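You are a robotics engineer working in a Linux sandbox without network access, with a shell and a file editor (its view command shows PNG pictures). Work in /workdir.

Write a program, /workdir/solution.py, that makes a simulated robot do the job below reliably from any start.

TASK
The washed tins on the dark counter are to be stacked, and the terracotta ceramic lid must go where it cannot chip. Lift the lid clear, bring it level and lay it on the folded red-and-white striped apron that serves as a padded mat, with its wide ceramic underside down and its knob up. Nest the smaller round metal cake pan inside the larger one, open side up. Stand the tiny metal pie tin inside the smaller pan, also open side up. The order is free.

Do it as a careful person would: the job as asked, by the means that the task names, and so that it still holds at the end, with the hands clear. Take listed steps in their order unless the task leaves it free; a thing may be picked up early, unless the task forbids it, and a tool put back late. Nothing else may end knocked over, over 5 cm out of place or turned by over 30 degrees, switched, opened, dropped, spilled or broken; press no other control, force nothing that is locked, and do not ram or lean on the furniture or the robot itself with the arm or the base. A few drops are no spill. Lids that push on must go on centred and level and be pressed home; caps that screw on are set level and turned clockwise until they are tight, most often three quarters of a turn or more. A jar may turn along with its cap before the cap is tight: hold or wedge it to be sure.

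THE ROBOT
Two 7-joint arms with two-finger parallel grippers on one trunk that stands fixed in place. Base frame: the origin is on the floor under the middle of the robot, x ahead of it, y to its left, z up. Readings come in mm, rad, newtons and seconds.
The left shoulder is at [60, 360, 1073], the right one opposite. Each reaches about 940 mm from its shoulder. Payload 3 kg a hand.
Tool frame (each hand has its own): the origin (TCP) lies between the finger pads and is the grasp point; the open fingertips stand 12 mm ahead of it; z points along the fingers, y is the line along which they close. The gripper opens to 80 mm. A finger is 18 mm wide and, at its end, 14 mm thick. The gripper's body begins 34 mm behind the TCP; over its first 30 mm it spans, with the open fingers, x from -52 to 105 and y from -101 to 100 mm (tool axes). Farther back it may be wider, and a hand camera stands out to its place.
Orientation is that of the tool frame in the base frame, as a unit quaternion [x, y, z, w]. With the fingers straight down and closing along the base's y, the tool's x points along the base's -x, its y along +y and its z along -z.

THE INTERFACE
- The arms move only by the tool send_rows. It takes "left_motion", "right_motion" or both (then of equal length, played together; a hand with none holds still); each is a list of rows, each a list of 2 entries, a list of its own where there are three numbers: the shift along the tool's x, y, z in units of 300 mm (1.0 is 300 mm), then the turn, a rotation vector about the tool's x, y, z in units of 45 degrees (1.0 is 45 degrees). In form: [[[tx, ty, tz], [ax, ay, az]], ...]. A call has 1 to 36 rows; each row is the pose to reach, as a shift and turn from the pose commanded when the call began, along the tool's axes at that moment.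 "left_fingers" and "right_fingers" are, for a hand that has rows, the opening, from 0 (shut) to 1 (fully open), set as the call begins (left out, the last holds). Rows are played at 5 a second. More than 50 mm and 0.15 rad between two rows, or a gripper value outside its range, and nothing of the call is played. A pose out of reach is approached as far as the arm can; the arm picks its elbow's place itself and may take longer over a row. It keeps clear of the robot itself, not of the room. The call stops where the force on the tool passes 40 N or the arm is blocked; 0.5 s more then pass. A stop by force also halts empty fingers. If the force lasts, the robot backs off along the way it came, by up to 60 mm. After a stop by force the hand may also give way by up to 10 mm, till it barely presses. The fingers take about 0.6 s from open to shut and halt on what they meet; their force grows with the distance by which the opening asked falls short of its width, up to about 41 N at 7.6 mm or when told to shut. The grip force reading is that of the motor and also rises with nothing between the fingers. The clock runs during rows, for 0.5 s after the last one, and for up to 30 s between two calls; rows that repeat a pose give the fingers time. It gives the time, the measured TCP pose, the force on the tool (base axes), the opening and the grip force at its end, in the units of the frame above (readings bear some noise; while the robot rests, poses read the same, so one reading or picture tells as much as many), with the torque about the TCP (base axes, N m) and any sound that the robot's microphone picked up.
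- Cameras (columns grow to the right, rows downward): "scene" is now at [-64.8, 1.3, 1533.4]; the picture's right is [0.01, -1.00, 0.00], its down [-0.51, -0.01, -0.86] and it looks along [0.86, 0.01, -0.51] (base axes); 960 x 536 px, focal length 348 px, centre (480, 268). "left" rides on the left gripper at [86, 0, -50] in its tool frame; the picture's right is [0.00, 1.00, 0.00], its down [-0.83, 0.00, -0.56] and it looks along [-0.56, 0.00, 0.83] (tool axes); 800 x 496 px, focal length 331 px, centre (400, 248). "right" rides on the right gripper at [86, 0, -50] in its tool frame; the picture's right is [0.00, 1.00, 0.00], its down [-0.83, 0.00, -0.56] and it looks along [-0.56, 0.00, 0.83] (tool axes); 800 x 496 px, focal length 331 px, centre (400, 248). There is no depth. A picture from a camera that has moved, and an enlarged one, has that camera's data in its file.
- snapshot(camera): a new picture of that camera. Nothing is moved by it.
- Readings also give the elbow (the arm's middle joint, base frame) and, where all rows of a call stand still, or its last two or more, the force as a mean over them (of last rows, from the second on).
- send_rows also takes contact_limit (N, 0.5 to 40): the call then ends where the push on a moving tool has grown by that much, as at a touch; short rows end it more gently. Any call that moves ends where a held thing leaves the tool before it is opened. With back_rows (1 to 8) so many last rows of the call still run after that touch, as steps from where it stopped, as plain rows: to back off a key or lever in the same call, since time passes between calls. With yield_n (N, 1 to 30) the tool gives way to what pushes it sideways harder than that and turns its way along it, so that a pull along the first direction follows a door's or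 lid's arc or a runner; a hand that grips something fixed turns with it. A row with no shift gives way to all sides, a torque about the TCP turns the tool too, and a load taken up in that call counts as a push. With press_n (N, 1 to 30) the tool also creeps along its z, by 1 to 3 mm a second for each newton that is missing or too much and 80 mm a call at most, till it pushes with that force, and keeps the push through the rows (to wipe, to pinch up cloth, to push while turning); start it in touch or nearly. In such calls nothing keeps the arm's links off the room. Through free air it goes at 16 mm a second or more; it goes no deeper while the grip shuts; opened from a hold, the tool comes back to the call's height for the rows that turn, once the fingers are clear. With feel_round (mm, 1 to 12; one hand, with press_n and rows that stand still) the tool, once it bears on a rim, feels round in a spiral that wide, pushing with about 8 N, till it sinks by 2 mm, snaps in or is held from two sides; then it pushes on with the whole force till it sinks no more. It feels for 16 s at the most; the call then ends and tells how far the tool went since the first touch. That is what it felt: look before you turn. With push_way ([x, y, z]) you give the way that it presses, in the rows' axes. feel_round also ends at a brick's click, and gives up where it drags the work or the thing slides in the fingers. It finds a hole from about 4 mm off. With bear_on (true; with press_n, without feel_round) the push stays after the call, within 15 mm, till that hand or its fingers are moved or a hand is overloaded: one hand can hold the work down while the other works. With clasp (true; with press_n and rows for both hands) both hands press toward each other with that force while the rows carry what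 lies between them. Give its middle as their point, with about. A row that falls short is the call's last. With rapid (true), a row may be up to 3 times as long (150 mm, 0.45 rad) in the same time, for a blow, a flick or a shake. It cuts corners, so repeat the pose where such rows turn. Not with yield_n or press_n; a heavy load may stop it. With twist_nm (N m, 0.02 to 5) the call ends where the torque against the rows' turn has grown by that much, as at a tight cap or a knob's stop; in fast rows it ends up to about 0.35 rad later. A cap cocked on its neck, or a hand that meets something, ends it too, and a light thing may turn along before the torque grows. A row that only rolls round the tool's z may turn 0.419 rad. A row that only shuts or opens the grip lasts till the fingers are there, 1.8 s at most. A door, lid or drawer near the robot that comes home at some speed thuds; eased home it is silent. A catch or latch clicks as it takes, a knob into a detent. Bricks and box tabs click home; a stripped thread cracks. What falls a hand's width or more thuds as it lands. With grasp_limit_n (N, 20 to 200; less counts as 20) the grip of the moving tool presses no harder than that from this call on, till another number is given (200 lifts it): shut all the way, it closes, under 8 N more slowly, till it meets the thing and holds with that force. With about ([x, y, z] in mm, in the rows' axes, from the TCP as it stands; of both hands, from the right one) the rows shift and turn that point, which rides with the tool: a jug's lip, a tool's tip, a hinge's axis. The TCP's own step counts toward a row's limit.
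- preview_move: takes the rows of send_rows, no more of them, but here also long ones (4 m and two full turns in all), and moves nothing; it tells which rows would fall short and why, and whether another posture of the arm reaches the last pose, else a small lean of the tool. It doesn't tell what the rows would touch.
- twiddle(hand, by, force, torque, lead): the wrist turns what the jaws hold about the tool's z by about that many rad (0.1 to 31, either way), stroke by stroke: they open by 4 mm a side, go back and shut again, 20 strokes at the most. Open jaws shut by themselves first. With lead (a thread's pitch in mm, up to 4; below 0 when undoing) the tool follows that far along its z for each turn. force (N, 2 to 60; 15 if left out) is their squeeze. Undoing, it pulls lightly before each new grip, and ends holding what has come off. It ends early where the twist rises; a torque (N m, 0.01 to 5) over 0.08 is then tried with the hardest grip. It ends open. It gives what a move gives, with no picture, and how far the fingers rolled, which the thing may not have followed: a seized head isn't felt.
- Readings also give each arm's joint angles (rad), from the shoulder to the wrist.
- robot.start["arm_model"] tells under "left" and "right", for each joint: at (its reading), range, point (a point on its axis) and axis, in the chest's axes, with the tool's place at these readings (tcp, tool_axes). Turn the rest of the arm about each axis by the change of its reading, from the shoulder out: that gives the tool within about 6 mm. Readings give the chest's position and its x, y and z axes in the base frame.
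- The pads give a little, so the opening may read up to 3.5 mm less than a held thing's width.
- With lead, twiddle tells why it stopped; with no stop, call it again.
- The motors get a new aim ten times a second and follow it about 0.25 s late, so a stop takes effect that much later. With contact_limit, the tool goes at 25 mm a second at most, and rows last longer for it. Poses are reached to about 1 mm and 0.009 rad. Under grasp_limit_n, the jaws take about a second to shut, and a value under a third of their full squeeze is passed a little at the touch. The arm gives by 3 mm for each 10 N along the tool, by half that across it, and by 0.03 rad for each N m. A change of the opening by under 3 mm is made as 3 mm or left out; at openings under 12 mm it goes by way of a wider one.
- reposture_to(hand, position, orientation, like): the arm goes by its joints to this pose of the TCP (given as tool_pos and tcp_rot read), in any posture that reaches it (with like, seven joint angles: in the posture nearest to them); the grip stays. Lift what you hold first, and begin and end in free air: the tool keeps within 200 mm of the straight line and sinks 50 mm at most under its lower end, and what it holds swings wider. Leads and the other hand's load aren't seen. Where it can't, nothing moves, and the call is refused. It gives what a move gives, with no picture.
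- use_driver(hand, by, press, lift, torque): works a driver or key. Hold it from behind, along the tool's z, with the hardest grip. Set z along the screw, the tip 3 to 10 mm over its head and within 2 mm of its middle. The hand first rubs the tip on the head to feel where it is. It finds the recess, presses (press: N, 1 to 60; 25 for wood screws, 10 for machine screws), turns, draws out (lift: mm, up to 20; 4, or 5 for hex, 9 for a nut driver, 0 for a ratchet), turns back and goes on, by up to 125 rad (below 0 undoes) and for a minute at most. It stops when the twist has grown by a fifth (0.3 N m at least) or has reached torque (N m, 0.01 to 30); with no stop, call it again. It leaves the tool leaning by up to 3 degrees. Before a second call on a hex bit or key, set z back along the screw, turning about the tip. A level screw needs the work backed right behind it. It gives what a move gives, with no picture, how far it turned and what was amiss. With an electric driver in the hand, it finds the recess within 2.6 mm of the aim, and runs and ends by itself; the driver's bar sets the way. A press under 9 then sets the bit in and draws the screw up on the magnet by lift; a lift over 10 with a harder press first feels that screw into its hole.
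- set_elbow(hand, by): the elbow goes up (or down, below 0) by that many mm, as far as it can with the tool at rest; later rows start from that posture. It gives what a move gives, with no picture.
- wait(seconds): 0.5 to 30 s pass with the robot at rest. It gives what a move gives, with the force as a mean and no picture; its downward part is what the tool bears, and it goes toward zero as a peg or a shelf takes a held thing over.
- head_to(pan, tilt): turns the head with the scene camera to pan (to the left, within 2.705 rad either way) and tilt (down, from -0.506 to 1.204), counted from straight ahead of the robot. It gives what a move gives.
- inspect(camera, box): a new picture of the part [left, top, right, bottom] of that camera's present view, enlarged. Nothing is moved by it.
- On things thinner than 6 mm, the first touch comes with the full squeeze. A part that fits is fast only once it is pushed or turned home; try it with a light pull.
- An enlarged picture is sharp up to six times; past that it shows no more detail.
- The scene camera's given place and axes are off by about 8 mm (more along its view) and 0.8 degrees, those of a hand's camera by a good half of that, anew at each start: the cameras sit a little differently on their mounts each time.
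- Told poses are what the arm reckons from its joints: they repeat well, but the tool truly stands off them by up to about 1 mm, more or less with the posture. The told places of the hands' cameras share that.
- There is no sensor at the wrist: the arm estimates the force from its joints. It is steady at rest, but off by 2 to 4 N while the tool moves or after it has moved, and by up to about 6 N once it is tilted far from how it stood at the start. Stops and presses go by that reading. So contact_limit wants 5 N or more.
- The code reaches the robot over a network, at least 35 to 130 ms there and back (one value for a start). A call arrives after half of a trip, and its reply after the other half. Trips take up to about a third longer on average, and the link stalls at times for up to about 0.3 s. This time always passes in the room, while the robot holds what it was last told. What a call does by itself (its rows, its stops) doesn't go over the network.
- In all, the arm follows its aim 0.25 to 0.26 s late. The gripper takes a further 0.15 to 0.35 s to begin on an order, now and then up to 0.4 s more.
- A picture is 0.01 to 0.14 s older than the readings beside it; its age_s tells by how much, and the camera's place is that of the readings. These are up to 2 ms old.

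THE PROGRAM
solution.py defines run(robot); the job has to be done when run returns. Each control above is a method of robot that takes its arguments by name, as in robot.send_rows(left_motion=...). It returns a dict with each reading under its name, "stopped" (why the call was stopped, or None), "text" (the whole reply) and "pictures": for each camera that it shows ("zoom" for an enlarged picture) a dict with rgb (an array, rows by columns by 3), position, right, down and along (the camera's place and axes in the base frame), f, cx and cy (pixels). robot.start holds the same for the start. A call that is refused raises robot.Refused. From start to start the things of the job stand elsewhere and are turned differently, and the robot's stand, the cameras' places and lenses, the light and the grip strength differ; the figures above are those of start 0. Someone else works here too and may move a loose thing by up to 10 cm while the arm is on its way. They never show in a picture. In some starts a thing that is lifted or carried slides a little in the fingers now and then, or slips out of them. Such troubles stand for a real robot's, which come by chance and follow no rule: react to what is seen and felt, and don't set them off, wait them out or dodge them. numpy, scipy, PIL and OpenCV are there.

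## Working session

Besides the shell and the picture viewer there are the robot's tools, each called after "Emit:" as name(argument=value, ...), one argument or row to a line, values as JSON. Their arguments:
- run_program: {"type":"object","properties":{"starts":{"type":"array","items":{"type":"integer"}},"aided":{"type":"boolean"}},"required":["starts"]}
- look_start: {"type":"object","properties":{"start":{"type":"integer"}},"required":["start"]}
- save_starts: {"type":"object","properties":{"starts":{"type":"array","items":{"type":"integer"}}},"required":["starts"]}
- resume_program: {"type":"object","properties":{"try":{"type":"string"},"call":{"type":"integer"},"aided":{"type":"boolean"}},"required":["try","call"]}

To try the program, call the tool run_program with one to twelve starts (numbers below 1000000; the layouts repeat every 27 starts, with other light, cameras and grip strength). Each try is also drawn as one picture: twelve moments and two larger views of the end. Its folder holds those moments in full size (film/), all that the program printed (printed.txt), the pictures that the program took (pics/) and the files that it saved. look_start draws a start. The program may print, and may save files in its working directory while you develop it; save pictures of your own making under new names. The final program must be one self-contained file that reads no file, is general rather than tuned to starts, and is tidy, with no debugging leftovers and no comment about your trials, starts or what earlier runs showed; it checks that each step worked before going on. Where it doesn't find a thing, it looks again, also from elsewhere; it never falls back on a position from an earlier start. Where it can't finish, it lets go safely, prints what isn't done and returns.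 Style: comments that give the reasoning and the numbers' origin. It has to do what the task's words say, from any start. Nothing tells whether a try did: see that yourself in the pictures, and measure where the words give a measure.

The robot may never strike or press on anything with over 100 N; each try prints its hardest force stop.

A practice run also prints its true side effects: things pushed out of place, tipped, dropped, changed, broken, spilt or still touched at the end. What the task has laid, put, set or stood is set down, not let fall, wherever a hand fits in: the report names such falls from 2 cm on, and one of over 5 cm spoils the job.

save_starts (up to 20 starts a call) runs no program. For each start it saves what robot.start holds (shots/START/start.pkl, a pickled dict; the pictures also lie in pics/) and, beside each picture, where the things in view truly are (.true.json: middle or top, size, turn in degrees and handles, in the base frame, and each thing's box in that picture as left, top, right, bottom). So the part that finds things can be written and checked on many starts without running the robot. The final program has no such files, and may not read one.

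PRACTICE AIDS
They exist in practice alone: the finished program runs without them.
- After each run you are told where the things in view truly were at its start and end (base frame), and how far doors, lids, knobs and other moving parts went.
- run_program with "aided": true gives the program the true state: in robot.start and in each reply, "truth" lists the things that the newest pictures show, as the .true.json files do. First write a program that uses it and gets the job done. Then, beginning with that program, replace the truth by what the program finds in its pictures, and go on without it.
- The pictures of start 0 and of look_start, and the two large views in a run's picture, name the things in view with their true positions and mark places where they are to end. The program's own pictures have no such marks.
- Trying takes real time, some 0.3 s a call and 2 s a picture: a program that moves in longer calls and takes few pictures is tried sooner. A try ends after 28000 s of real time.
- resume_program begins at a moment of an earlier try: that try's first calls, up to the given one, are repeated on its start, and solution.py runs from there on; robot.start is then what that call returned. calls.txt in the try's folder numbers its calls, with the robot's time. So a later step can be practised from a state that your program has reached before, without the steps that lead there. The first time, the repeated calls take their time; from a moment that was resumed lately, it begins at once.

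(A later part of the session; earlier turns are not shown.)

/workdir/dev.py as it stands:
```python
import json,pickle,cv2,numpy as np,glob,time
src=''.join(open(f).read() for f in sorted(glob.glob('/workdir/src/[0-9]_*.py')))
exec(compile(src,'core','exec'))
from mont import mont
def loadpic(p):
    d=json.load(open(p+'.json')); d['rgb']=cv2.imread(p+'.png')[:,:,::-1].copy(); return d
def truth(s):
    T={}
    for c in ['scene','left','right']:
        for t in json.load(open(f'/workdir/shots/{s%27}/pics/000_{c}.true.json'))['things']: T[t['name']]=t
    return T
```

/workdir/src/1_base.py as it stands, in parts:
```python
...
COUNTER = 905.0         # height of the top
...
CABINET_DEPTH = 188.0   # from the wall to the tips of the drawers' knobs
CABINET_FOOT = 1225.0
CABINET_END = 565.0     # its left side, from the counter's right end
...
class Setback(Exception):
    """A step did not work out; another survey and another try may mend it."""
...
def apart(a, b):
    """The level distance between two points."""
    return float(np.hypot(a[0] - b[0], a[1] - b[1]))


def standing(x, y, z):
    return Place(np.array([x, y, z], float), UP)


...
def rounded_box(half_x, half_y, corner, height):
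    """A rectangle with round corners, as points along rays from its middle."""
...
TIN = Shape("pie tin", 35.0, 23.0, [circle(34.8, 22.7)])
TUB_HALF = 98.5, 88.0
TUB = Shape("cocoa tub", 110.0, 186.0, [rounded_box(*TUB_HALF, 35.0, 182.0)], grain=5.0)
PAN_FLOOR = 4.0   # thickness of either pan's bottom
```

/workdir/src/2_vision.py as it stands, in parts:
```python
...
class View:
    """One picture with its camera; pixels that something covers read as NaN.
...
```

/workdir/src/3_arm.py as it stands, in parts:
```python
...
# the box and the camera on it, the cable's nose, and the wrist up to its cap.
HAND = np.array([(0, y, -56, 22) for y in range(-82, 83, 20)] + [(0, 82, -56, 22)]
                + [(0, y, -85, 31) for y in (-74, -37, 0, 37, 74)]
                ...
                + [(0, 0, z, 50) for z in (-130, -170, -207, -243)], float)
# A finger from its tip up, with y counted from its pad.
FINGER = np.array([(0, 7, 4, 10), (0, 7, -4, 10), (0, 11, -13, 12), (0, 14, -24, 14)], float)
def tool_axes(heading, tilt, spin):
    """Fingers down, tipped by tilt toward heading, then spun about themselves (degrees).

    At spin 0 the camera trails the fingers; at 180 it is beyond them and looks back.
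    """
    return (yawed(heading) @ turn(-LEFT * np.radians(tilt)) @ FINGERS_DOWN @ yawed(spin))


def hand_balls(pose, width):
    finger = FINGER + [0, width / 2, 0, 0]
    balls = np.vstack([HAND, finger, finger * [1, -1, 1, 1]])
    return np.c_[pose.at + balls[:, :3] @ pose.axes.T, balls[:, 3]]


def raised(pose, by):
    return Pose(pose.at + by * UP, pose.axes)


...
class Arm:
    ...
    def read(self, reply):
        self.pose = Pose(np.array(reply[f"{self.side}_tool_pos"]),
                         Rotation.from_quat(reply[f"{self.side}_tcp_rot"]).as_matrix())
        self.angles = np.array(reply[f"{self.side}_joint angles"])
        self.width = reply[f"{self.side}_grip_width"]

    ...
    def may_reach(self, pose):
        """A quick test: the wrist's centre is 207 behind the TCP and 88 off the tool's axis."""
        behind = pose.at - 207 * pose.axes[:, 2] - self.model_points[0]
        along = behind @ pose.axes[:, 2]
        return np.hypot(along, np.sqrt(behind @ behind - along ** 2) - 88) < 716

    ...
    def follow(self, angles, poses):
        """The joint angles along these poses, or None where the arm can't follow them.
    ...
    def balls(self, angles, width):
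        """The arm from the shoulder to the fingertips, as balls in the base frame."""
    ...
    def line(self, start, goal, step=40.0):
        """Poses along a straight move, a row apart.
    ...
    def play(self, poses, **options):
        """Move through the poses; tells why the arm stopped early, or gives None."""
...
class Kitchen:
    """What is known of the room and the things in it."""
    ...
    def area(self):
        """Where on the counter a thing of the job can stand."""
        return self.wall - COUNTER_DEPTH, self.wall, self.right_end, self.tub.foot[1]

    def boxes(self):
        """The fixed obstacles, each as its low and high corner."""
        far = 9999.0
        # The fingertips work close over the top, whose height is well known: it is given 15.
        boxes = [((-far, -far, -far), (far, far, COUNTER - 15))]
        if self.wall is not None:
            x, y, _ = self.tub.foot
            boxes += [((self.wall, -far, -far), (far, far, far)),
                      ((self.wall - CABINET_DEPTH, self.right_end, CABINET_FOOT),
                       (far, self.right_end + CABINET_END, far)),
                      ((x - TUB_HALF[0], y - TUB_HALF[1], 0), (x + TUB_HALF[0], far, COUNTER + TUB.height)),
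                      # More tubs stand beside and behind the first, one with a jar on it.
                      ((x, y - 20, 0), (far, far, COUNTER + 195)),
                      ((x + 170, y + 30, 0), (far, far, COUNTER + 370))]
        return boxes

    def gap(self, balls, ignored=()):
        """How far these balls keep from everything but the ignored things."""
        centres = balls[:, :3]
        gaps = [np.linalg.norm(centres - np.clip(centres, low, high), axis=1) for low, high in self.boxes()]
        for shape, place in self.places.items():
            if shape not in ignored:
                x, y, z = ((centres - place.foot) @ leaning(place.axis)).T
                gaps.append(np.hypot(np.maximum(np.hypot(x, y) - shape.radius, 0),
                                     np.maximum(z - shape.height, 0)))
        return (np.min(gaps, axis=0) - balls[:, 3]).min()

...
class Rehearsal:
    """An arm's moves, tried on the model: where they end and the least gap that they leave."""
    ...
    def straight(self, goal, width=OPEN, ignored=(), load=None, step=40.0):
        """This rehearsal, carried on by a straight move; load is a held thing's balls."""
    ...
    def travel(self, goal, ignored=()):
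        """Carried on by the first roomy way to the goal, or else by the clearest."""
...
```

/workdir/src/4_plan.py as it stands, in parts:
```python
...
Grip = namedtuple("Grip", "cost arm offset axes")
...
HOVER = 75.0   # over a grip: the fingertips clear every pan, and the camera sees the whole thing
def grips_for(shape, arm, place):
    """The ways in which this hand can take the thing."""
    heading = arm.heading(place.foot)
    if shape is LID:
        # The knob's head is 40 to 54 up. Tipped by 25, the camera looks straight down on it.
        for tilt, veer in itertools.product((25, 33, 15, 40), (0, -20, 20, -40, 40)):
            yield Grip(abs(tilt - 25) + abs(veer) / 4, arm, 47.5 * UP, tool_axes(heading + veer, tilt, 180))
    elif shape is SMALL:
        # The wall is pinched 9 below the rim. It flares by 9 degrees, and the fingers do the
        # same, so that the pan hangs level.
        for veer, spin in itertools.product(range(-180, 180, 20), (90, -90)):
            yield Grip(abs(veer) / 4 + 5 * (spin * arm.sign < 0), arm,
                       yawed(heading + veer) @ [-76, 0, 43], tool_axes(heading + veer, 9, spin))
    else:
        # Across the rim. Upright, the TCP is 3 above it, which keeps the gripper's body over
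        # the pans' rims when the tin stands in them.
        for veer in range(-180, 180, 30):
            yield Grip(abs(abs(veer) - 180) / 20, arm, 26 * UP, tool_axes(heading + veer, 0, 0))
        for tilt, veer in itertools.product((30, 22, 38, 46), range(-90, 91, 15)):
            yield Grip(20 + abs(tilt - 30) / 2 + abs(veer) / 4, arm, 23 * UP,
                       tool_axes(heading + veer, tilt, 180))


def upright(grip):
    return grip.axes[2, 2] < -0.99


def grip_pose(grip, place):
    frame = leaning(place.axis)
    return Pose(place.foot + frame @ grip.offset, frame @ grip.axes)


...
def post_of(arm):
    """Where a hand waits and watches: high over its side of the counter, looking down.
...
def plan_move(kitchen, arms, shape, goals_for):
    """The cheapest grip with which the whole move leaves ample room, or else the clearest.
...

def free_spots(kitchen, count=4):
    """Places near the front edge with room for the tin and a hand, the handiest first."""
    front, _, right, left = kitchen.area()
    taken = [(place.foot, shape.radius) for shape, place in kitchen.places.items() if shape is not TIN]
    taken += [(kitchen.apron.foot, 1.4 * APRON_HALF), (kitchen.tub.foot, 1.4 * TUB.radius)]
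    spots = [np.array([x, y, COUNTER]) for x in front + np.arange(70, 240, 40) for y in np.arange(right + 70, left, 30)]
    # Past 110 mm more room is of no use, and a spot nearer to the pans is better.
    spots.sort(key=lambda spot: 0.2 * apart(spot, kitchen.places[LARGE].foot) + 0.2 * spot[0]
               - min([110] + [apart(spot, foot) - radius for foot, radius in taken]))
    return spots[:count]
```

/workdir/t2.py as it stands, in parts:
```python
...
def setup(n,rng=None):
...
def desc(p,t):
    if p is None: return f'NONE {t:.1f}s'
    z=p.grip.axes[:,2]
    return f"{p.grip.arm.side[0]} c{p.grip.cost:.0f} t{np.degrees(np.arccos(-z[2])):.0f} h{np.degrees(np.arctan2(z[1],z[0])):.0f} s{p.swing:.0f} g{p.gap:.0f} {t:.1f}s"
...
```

```bash
cd /workdir && python3 - <<'E'
s=open('src/3_arm.py').read()
i=s.index('HAND = np.array'); j=s.index('# A finger from')
s=s[:i]+'''HAND = np.array([(x, y, -46, 12) for x in (-10, 10) for y in range(-91, 92, 14)]
                + [(0, y, -80, 31) for y in range(-75, 76, 25)]
                + [(-47, -11, -48, 6), (-47, 11, -48, 6), (-37, 0, -64, 20), (52, 0, -66, 18), (90, 0, -58, 21)]
                + [(0, y, -135, 32) for y in (-78, 78)]
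                + [(0, 0, z, 50) for z in (-130, -170, -207, -243)], float)
'''+s[j:]
open('src/3_arm.py','w').write(s)
s=open('src/4_plan.py').read()
s=s.replace('''        for tilt, veer in itertools.product((30, 22, 38, 46), range(-90, 91, 15)):
            yield Grip(20 + abs(tilt - 30) / 2 + abs(veer) / 4, arm, 23 * UP,
''','''        for tilt, veer, height in itertools.product((30, 22, 14, 38, 46), range(-90, 91, 15), (22, 26)):
            yield Grip(20 + abs(tilt - 30) / 2 + abs(veer) / 4 + 4 * (height - 22), arm, height * UP,
''')
open('src/4_plan.py','w').write(s)
E
timeout 550 python3 t2.py
```

```text
0 | -530.0 | r c0 t25 h24 s-64 g17 0.1s | l c0 t9 h-27 s-7 g20 0.0s | l c20 t30 h-22 s-2 g21 2.0s | [570. 110.] | l c0 t0 h0 s-8 g20 0.0s
1 | -530.0 | r c0 t25 h21 s-62 g17 0.1s | l c0 t9 h-22 s-8 g20 0.0s | l c43 t38 h65 s-54 g20 0.4s | [570.  80.] | l c0 t0 h0 s-5 g20 0.0s
2 | -480.0 | r c20 t40 h4 s-12 g15 0.5s | l c0 t9 h-22 s-8 g20 0.0s | l c32 t22 h3 s-35 g18 1.6s | [570. 100.] | l c0 t0 h0 s-6 g20 0.0s
3 | -530.0 | r c0 t25 h23 s-65 g17 0.0s | l c0 t9 h-22 s-9 g20 0.0s | l c20 t30 h-27 s-27 g18 0.1s | [ 570. -340.] | r c0 t0 h0 s10 g20 0.0s
4 | -580.0 | r c8 t33 h17 s-60 g17 0.3s | l c0 t9 h-30 s-6 g20 0.0s | l c39 t46 h31 s-10 g9 0.9s | [570.  30.] | r c2 t0 h0 s-10 g17 0.1s
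5 | -480.0 | r c8 t33 h27 s-29 g16 0.8s | l c5 t9 h-14 s-12 g20 0.2s | r c20 t30 h19 s13 g18 0.1s | [570. 160.] | l c0 t0 h0 s-8 g20 0.0s
6 | -530.0 | r c0 t25 h18 s-59 g17 0.1s | l c0 t9 h-27 s-8 g20 0.0s | l c24 t38 h-22 s-10 g24 0.4s | [570.  50.] | l c0 t0 h0 s-6 g20 0.0s
7 | -530.0 | r c5 t25 h-1 s-59 g16 0.2s | l c5 t9 h-25 s-17 g20 0.4s | r c24 t22 h28 s13 g17 2.1s | [570.  80.] | l c0 t0 h0 s-6 g20 0.0s
8 | -530.0 | r c0 t25 h19 s-57 g17 0.1s | l c0 t9 h-30 s-6 g20 0.0s | l c20 t30 h-21 s-5 g24 0.0s | [570.  50.] | l c0 t0 h0 s-5 g20 0.0s
9 | -480.0 | r c0 t25 h24 s-62 g17 0.1s | l c0 t9 h-21 s-9 g20 0.0s | l c24 t30 h0 s-5 g24 1.1s | [570. 130.] | l c0 t0 h0 s-7 g20 0.0s
10 | -530.0 | r c0 t25 h20 s-61 g17 0.1s | l c5 t9 h-24 s-18 g20 0.2s | l c39 t30 h61 s-50 g16 0.7s | [570.  80.] | l c0 t0 h0 s-6 g20 0.0s
11 | -480.0 | r c20 t40 h3 s-59 g17 0.8s | l c0 t9 h-18 s-11 g20 0.0s | l c24 t38 h-25 s-15 g20 0.7s | [ 570. -350.] | r c0 t0 h0 s11 g20 0.0s
12 | -580.0 | r c0 t25 h19 s-65 g17 0.1s | l c5 t9 h-25 s-19 g20 0.2s | NONE 0.9s
13 | -480.0 | r c0 t25 h25 s-59 g16 0.1s | l c0 t9 h-18 s-9 g20 0.0s | l c39 t30 h68 s-53 g21 0.6s | [570. 130.] | l c0 t0 h0 s-6 g20 0.0s
14 | -580.0 | r c5 t25 h-4 s-60 g16 0.2s | r c0 t9 h35 s-10 g20 0.2s | r c24 t30 h-4 s0 g20 0.1s | [570.   0.] | r c3 t0 h0 s-10 g20 0.3s
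15 | -530 | r c20 t40 h-2 s-12 g15 0.7s | r c0 t9 h41 s-11 g19 0.2s | l c20 t30 h-25 s-3 g16 0.1s | [570.  50.] | l c0 t0 h0 s-6 g20 0.0s
16 | -530.0 | r c0 t25 h18 s-61 g17 0.1s | r c0 t9 h38 s-10 g20 0.2s | r c32 t22 h-16 s12 g16 2.6s | [570.  50.] | l c0 t0 h0 s-6 g20 0.0s
17 | -480.0 | r c8 t33 h23 s-25 g16 0.9s | l c0 t9 h-23 s-8 g20 0.0s | r c24 t30 h10 s-10 g20 0.5s | [ 570. -320.] | r c0 t0 h0 s10 g20 0.0s
18 | -580.0 | r c5 t25 h-3 s-57 g16 0.1s | l c0 t9 h-25 s-8 g20 0.0s | l c24 t38 h-21 s-6 g22 0.0s | [570.  30.] | r c0 t0 h0 s-10 g18 0.0s
19 | -530.0 | r c15 t40 h22 s-25 g16 0.7s | l c5 t9 h-20 s-9 g20 0.3s | r c40 t38 h15 s0 g15 3.8s | [570.  80.] | l c0 t0 h0 s-5 g20 0.0s
20 | -530.0 | r c0 t25 h18 s-60 g17 0.1s | l c0 t9 h-27 s-8 g20 0.0s | r c48 t22 h-13 s11 g8 2.4s | [570.  50.] | l c0 t0 h0 s-6 g20 0.0s
21 | -480.0 | r c0 t25 h28 s-65 g17 0.1s | l c5 t9 h-14 s-12 g20 0.1s | l c20 t30 h-11 s-7 g23 0.1s | [570. 130.] | l c4 t0 h0 s-7 g20 0.3s
22 | -580.0 | r c0 t25 h19 s-67 g17 0.1s | l c5 t9 h-25 s-19 g20 0.2s | l c20 t30 h-23 s-4 g24 0.0s | [570.  60.] | l c0 t0 h0 s-7 g20 0.0s
23 | -580.0 | r c0 t25 h17 s-61 g17 0.1s | r c0 t9 h37 s-10 g20 0.2s | r c40 t30 h5 s50 g14 10.1s | [610.  30.] | r c0 t0 h0 s-9 g18 0.1s
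24 | -480.0 | r c0 t25 h28 s-61 g17 0.1s | l c5 t9 h-16 s-22 g20 0.2s | l c28 t46 h-10 s24 g12 0.4s | [570. 160.] | l c0 t0 h0 s-8 g20 0.0s
25 | -580.0 | r c0 t25 h13 s-60 g17 0.1s | r c0 t9 h36 s-11 g20 0.2s | r c44 t14 h18 s8 g14 3.2s | [610.   0.] | r c0 t0 h0 s-10 g20 0.0s
26 | -530.0 | r c8 t33 h23 s-59 g17 0.3s | l c5 t9 h-19 s-22 g20 0.2s | l c24 t38 h-27 s-14 g23 0.7s | [ 570. -370.] | r c0 t0 h0 s12 g20 0.0s
```

```bash
cd /workdir && cat > t3.py <<'E'
from t2 import *
n=int(sys.argv[1])
k,arms=setup(n)
k.places[LID]=standing(*k.apron.foot); k.places[SMALL]=standing(*k.places[LARGE].foot+4*UP)
def why(balls):
    c=balls[:,:3]; out=[]
    for i,(lo,hi) in enumerate(k.boxes()):
        g=np.linalg.norm(c-np.clip(c,lo,hi),axis=1)-balls[:,3]; out.append((g.min(),f'box{i}',int(g.argmin())))
    for sh,p in k.places.items():
        if sh is TIN: continue
        x,y,z=(c-p.foot).T; g=np.hypot(np.maximum(np.hypot(x,y)-sh.radius,0),np.maximum(z-sh.height,0))-balls[:,3]; out.append((g.min(),sh.name,int(g.argmin())))
    return [(round(float(a)),b,c) for a,b,c in sorted(out)[:2]]
print(len(HAND))
for arm,other in zip(arms,arms[::-1]):
  for g in grips_for(TIN,arm,k.places[TIN]):
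    pose=grip_pose(g,k.places[TIN])
    if g.offset[2]<25 or not arm.may_reach(pose): continue
    if k.gap(hand_balls(pose,80),(TIN,))<-5: continue
    w=Rehearsal(k,arm,other).travel(raised(pose,HOVER)); w2=w.straight(pose,80,(TIN,))
    tr=arm.follow(arm.angles,arm.line(arm.pose,raised(pose,HOVER))+arm.line(raised(pose,HOVER),pose))
    print(desc(Plan(g,0,0,0),0),round(w.gap,1),round(w2.gap,1),None if tr is None else (why(arm.balls(tr[-1],80)),np.round(tr[-1],2)))
E
python3 t3.py 12; python3 t3.py 4
```

```text
46
l c2 t0 h0 s0 g0 0.0s -inf -inf None
l c3 t0 h0 s0 g0 0.0s -inf -inf None
l c6 t0 h0 s0 g0 0.0s -inf -inf None
l c8 t0 h0 s0 g0 0.0s -inf -inf None
l c8 t0 h0 s0 g0 0.0s -inf -inf None
l c6 t0 h0 s0 g0 0.0s -inf -inf None
l c3 t0 h0 s0 g0 0.0s -inf -inf None
l c2 t0 h0 s0 g0 0.0s -inf -inf None
l c58 t30 h78 s0 g0 0.0s -inf -inf None
l c44 t22 h3 s0 g0 0.0s -1.5 -1.5 ([(-44, 'box3', 54), (-4, 'box4', 40)], array([ 0.32,  0.75, -0.12,  1.45, -0.05,  0.58, -2.81]))
l c62 t22 h78 s0 g0 0.0s -inf -inf None
l c59 t14 h-72 s0 g0 0.0s -inf -inf None
l c55 t14 h-57 s0 g0 0.0s -inf -inf None
l c52 t14 h18 s0 g0 0.0s 4.8 -23.2 ([(-23, 'box3', 54), (5, 'box4', 14)], array([ 0.32,  0.82, -0.13,  1.26, -0.04,  0.86, -2.56]))
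l c66 t14 h78 s0 g0 0.0s -inf -inf None
l c59 t38 h63 s0 g0 0.0s -0.5 -0.5 ([(0, 'box3', 14), (28, 'box0', 50)], array([ 0.4 ,  0.93, -0.09,  1.09, -0.66,  1.12, -1.4 ]))
l c62 t38 h78 s0 g0 0.0s -inf -inf None
l c63 t46 h63 s0 g0 0.0s 4.6 4.6 ([(5, 'box3', 14), (28, 'box0', 46)], array([ 0.41,  0.94, -0.07,  1.1 , -0.83,  1.16, -1.3 ]))
46
l c47 t30 h-59 s0 g0 0.0s -inf -inf None
l c36 t30 h-14 s0 g0 0.0s 8.5 -13.0 ([(-16, 'box3', 54), (17, 'box4', 40)], array([ 0.38,  1.  , -0.22,  1.07,  0.28,  0.56, -3.27]))
l c40 t30 h1 s0 g0 0.0s 11.6 -6.0 ([(-7, 'box3', 54), (28, 'box0', 50)], array([ 0.41,  1.02, -0.25,  1.05,  0.08,  0.59, -2.85]))
l c47 t30 h31 s0 g0 0.0s -3.5 -3.5 None
l c44 t22 h-29 s0 g0 0.0s 13.5 -inf None
l c40 t22 h-14 s0 g0 0.0s 27.9 -12.6 ([(-15, 'box3', 54), (21, 'box4', 40)], array([ 0.36,  1.1 , -0.25,  0.84,  0.28,  0.84, -3.24]))
l c44 t22 h1 s0 g0 0.0s 26.3 -2.4 ([(-3, 'box3', 54), (26, 'box1', 39)], array([ 0.38,  1.12, -0.27,  0.81,  0.15,  0.87, -2.89]))
l c51 t38 h31 s0 g0 0.0s 7.1 7.1 ([(8, 'box3', 28), (28, 'box0', 46)], array([ 0.46,  1.09, -0.3 ,  0.93, -0.36,  0.76, -2.  ]))
l c55 t46 h31 s0 g0 0.0s 9.4 9.4 ([(9, 'box3', 28), (28, 'box0', 46)], array([ 0.49,  1.05, -0.32,  1.02, -0.59,  0.66, -1.8 ]))
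```

```bash
cd /workdir && python3 - <<'E'
s=open('src/3_arm.py').read()
i=s.index('    def boxes(self):'); j=s.index('        for shape, place in self.places.items():\n            if shape not in ignored')
s=s[:i]+'''    def boxes(self):
        """The fixed obstacles, each as its low and high corner and a rounding seen from above."""
        far = 9999.0
        # The fingertips work close over the top, whose height is well known: it is given 15.
        boxes = [((-far, -far, -far), (far, far, COUNTER - 15), 0)]
        if self.wall is not None:
            x, y, _ = self.tub.foot
            long, short = np.array(TUB_HALF) - TUB_CORNER
            boxes += [((self.wall, -far, -far), (far, far, far), 0),
                      ((self.wall - CABINET_DEPTH, self.right_end, CABINET_FOOT),
                       (far, self.right_end + CABINET_END, far), 0),
                      ((x - long, y - short, 0), (x + long, far, COUNTER + TUB.height), TUB_CORNER),
                      # More tubs stand beside and behind the first, one with a jar on it.
                      ((x, y + 15, 0), (far, far, COUNTER + 195), TUB_CORNER),
                      ((x + 170, y + 30, 0), (far, far, COUNTER + 370), 0)]
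        return boxes

    def gap(self, balls, ignored=()):
        """How far these balls keep from everything but the ignored things."""
        centres, gaps = balls[:, :3], []
        for low, high, rounding in self.boxes():
            x, y, z = (centres - np.clip(centres, low, high)).T
            gaps.append(np.hypot(np.maximum(np.hypot(x, y) - rounding, 0), z))
'''+s[j:]
open('src/3_arm.py','w').write(s)
s=open('src/1_base.py').read()
s=s.replace("TUB_HALF = 98.5, 88.0","TUB_HALF, TUB_CORNER = (98.5, 88.0), 35.0").replace("rounded_box(*TUB_HALF, 35.0, 182.0)","rounded_box(*TUB_HALF, TUB_CORNER, 182.0)")
open('src/1_base.py','w').write(s)
s=open('src/4_plan.py').read()
s=s.replace("range(-90, 91, 15), (22, 26))","range(-90, 91, 10), (22, 26))")
open('src/4_plan.py','w').write(s)
E
timeout 550 python3 t2.py 4 12 20 23 24 19 25 1 10 13 16 2
```

```text
4 | -580.0 | r c8 t33 h17 s-60 g17 0.3s | l c0 t9 h-30 s-6 g20 0.0s | l c36 t38 h36 s0 g16 0.9s | [570.  60.] | l c20 t30 h-30 s-1 g24 1.9s | [570.  30.]
12 | -580.0 | r c0 t25 h19 s-65 g17 0.1s | l c5 t9 h-25 s-19 g20 0.2s | l c44 t38 h68 s-9 g16 1.0s | [570.  60.] | l c0 t0 h0 s-7 g20 0.0s
20 | -530.0 | r c0 t25 h18 s-60 g17 0.1s | l c0 t9 h-27 s-8 g20 0.0s | r c48 t22 h-13 s11 g8 3.7s | [570.  50.] | l c0 t0 h0 s-6 g20 0.0s
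23 | -580.0 | r c0 t25 h17 s-61 g17 0.1s | l c0 t9 h-28 s-8 g17 0.1s | l c42 t38 h-39 s-39 g20 7.8s | [570.  30.] | r c0 t0 h0 s-10 g20 0.1s
24 | -480.0 | r c0 t25 h28 s-61 g17 0.1s | l c5 t9 h-16 s-22 g20 0.2s | l c28 t46 h-10 s24 g12 0.6s | [570. 160.] | l c0 t0 h0 s-8 g20 0.0s
19 | -530.0 | r c15 t40 h22 s-25 g16 0.7s | l c5 t9 h-20 s-9 g20 0.3s | r c40 t38 h15 s0 g15 6.4s | [570.  80.] | l c0 t0 h0 s-5 g20 0.0s
25 | -580.0 | r c0 t25 h13 s-60 g17 0.1s | l c0 t9 h-32 s-6 g20 0.1s | r c44 t14 h18 s8 g14 3.8s | [610.   0.] | r c0 t0 h0 s-10 g20 0.0s
1 | -530.0 | r c0 t25 h21 s-62 g17 0.1s | l c0 t9 h-22 s-8 g20 0.0s | l c40 t30 h70 s0 g18 0.4s | [570.  80.] | l c0 t0 h0 s-5 g20 0.0s
10 | -530.0 | r c0 t25 h20 s-61 g17 0.1s | l c5 t9 h-24 s-18 g20 0.3s | l c40 t30 h66 s17 g22 1.1s | [570.  50.] | l c0 t0 h0 s-5 g20 0.0s
13 | -480.0 | r c0 t25 h25 s-59 g16 0.1s | l c0 t9 h-18 s-9 g20 0.0s | l c38 t30 h63 s-53 g18 0.8s | [570. 130.] | l c0 t0 h0 s-6 g20 0.0s
16 | -530.0 | r c0 t25 h18 s-61 g17 0.1s | l c0 t9 h-27 s-8 g20 0.0s | r c32 t22 h-16 s12 g16 3.9s | [570.  50.] | l c0 t0 h0 s-6 g20 0.1s
2 | -480.0 | r c20 t40 h4 s-12 g15 0.5s | l c0 t9 h-22 s-8 g20 0.0s | l c29 t22 h-7 s-0 g17 1.6s | [570. 100.] | l c0 t0 h0 s-6 g20 0.0s
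```

```bash
cd /workdir && cat > t4.py <<'E'
from t2 import *
for n in map(int,sys.argv[1:]):
  k,arms=setup(n)
  k.places[LID]=standing(*k.apron.foot); k.places[SMALL]=standing(*k.places[LARGE].foot+4*UP)
  print(n,k.places[LARGE].foot,k.tub.foot)
  for s in free_spots(k,10):
    k.places[TIN]=standing(*s); t=time.time()
    p=plan_move(k,arms,TIN,lambda g:[(k.places[SMALL].foot+4*UP,(LARGE,SMALL))] if upright(g) else [])
    print(s,desc(p,time.time()-t))
E
python3 t4.py 4 18 14
```

```text
4 [ 663. -170.  905.] [703. 315. 905.]
[570.  30. 905.] r c2 t0 h0 s-10 g17 0.2s
[ 570. -360.  905.] r c3 t0 h0 s9 g20 0.2s
[570.  60. 905.] NONE 2.1s
[ 570. -390.  905.] r c0 t0 h0 s10 g20 0.0s
[610.  60. 905.] r c0 t0 h0 s-10 g11 2.0s
[610.  30. 905.] r c3 t0 h0 s-9 g20 0.3s
[570.  90. 905.] NONE 1.5s
[570.   0. 905.] r c4 t0 h0 s-9 g20 0.4s
[ 570. -420.  905.] r c0 t0 h0 s12 g20 0.0s
[650.  60. 905.] r c0 t0 h0 s-9 g20 0.0s
18 [ 672. -170.  905.] [712. 315. 905.]
[570.  30. 905.] r c0 t0 h0 s-10 g18 0.0s
[570.  60. 905.] NONE 2.1s
[610.  30. 905.] r c3 t0 h0 s-9 g20 0.3s
[610.  60. 905.] r c0 t0 h0 s-10 g11 2.0s
[570.  90. 905.] NONE 1.3s
[570.   0. 905.] r c4 t0 h0 s-9 g20 0.4s
[650.  60. 905.] r c0 t0 h0 s-9 g20 0.0s
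[650.  30. 905.] r c4 t0 h0 s-8 g20 0.4s
[570. -30. 905.] r c4 t0 h0 s-8 g18 0.2s
[690.  60. 905.] r c4 t0 h0 s-8 g17 0.5s
14 [ 640. -198.  905.] [680. 287. 905.]
[570.   0. 905.] r c3 t0 h0 s-10 g20 0.3s
[570.  30. 905.] r c0 t0 h0 s-22 g20 0.0s
[610.  30. 905.] r c0 t0 h0 s-20 g20 0.1s
[ 570. -390.  905.] r c3 t0 h0 s9 g20 0.1s
[610.   0. 905.] r c4 t0 h0 s-9 g20 0.4s
[570.  60. 905.] NONE 2.1s
[650.  30. 905.] r c0 t0 h0 s-18 g20 0.1s
[570. -30. 905.] r c4 t0 h0 s-9 g20 0.3s
[ 570. -420.  905.] r c2 t0 h0 s11 g20 0.3s
[650.   0. 905.] r c4 t0 h0 s-8 g20 0.4s
```

```bash
cd /workdir && python3 - <<'E'
s=open('src/4_plan.py').read()
i=s.index('def free_spots')
s=s[:i]+'''def into_small_pan(kitchen):
    """The tin's goal. Only an upright hand gets low enough between the pans' rims."""
    goal = kitchen.places[SMALL].foot + PAN_FLOOR * UP
    return lambda grip: [(goal, (LARGE, SMALL))] if upright(grip) else []


def staging_spots(kitchen, arms):
    """A few free places on the counter from which an upright hand can take the tin on."""
    front, _, right, left = kitchen.area()
    taken = [(place.foot, shape.radius) for shape, place in kitchen.places.items() if shape is not TIN]
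    taken += [(kitchen.apron.foot, 1.4 * APRON_HALF), (kitchen.tub.foot, 1.4 * TUB.radius)]
    spots = [np.array([x, y, COUNTER]) for x in front + np.arange(80, 250, 40) for y in np.arange(right + 80, left, 30)]
    # Past 100 mm more room is of no use, and a shorter way is better.
    spots.sort(key=lambda spot: 0.2 * apart(spot, kitchen.places[LARGE].foot) + 0.1 * spot[0]
               + 0.05 * apart(spot, kitchen.places[TIN].foot)
               - min([100] + [apart(spot, foot) - radius for foot, radius in taken]))

    def serves(spot):
        later = copy.copy(kitchen)
        later.places = {**kitchen.places, TIN: standing(*spot)}
        plan = plan_move(later, arms, TIN, into_small_pan(later))
        return plan is not None and plan.gap > 15

    return list(itertools.islice(filter(serves, spots[:20]), 3))
'''
open('src/4_plan.py','w').write(s)
E
cat > src/5_job.py <<'E'


# ---------------------------------------------------------------------------- the job

# The heights of the foot at which each thing can rest, and the sideways spread of a guess.
RESTS = {LID: (COUNTER + LARGE.height - 1, APRON_TOP, COUNTER), LARGE: (COUNTER,),
         SMALL: (COUNTER + PAN_FLOOR / 2,), TIN: (COUNTER + PAN_FLOOR,), TUB: (COUNTER,)}
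IN_REACH = (450.0, 1000.0, -650.0, 560.0)   # the part of the room that the posts overlook


def coloured(view):
    """The pixels of lid and apron, whose edges are not to be taken for a rim."""
    return cv2.dilate(np.uint8(view.red | view.orange), np.ones((7, 7))) > 0


class Job:
    def __init__(self, robot):
        self.robot = robot
        self.arms = [Arm(robot, side) for side in SIDES]
        self.kitchen = Kitchen()

    def rehearse(self, arm):
        return Rehearsal(self.kitchen, arm, next(other for other in self.arms if other is not arm))

    def go(self, way, **options):
        """Play a rehearsed way."""
        if way.gap < TIGHT:
            raise Setback(f"no clear way for the {way.arm.side} arm")
        stopped = way.arm.play(way.poses, **options)
        if stopped or np.linalg.norm(way.arm.pose.at - way.pose.at) > 5:
            raise Setback(stopped or f"the {way.arm.side} arm fell short")

    def travel(self, arm, goal):
        if np.linalg.norm(goal.at - arm.pose.at) > 3 or np.abs(goal.axes - arm.pose.axes).max() > 0.03:
            self.go(self.rehearse(arm).travel(goal))

    def look(self, *arms):
        """A new view from each of these hands, or from both."""
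        blockers = np.vstack([arm.balls(arm.angles, arm.width) for arm in self.arms])
        return [View(self.robot.snapshot(camera=arm.side)["pictures"][arm.side], arm.side, arm.camera_error, blockers)
                for arm in arms or self.arms]
E
cat > tail_collect.py <<'E'


import pickle
def run(robot):
    job = Job(robot); out = []
    def snap(arm, tag):
        r = robot.snapshot(camera=arm.side)
        out.append((tag, arm.side, r["pictures"][arm.side], np.vstack([a.balls(a.angles, a.width) for a in job.arms]), r.get("truth"), arm.pose.at, arm.pose.axes))
    def tr(arm, pose):
        w = job.rehearse(arm).travel(pose)
        if w.gap < TIGHT: print('skip', arm.side, pose.at, w.gap); return False
        job.go(w); print(arm.side, np.round(w.gap), np.round(arm.angles - w.angles, 2)); return True
    for arm in job.arms: tr(arm, post_of(arm))
    for arm in job.arms: snap(arm, 'post')
    T = {t['name']: t for o in out for t in o[4]}
    c = lambda n, z: standing(*T[n]['centre'][:2], z)
    k = job.kitchen; k.wall = 1010; k.right_end = -530; k.tub = c('cocoa tub', 905)
    k.places = {LID: c('filter lid', 966), SMALL: c('small cake pan', 905)}
    lid = k.places[LID].foot
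    for arm in job.arms:
        centre = np.array([lid[0], lid[1] + 90 + 80 * arm.sign, 1090])
        for spin in (180, 90, 0):
            axes = tool_axes(0, 0, spin * arm.sign)
            if tr(arm, Pose(centre + 40 * axes[:, 0], axes)): snap(arm, f'spin{spin}')
        # test views, as over a grip
        for shape, name, z in ((LID, 'filter lid', 966), (SMALL, 'small cake pan', 905), (TIN, 'empty pie tin', 905)):
            if name not in T or (shape is LID) != (arm.side == 'right') and shape is not TIN: continue
            for g in sorted(grips_for(shape, arm, c(name, z)), key=lambda g: g.cost)[:40]:
                p = raised(grip_pose(g, c(name, z)), HOVER)
                if arm.may_reach(p) and job.rehearse(arm).travel(p).gap > 15:
                    tr(arm, p); snap(arm, 'test ' + name); break
        tr(arm, post_of(arm))
    pickle.dump(out, open('views.pkl', 'wb'))
E
cat > build.sh <<'E'
#!/bin/bash
# build.sh [tail]  ->  solution.py
cd /workdir; cat src/[0-9]_*.py $1 > solution.py; python3 -m py_compile solution.py && wc -l solution.py
E
chmod +x build.sh; ./build.sh tail_collect.py
```

```text
862 solution.py
```

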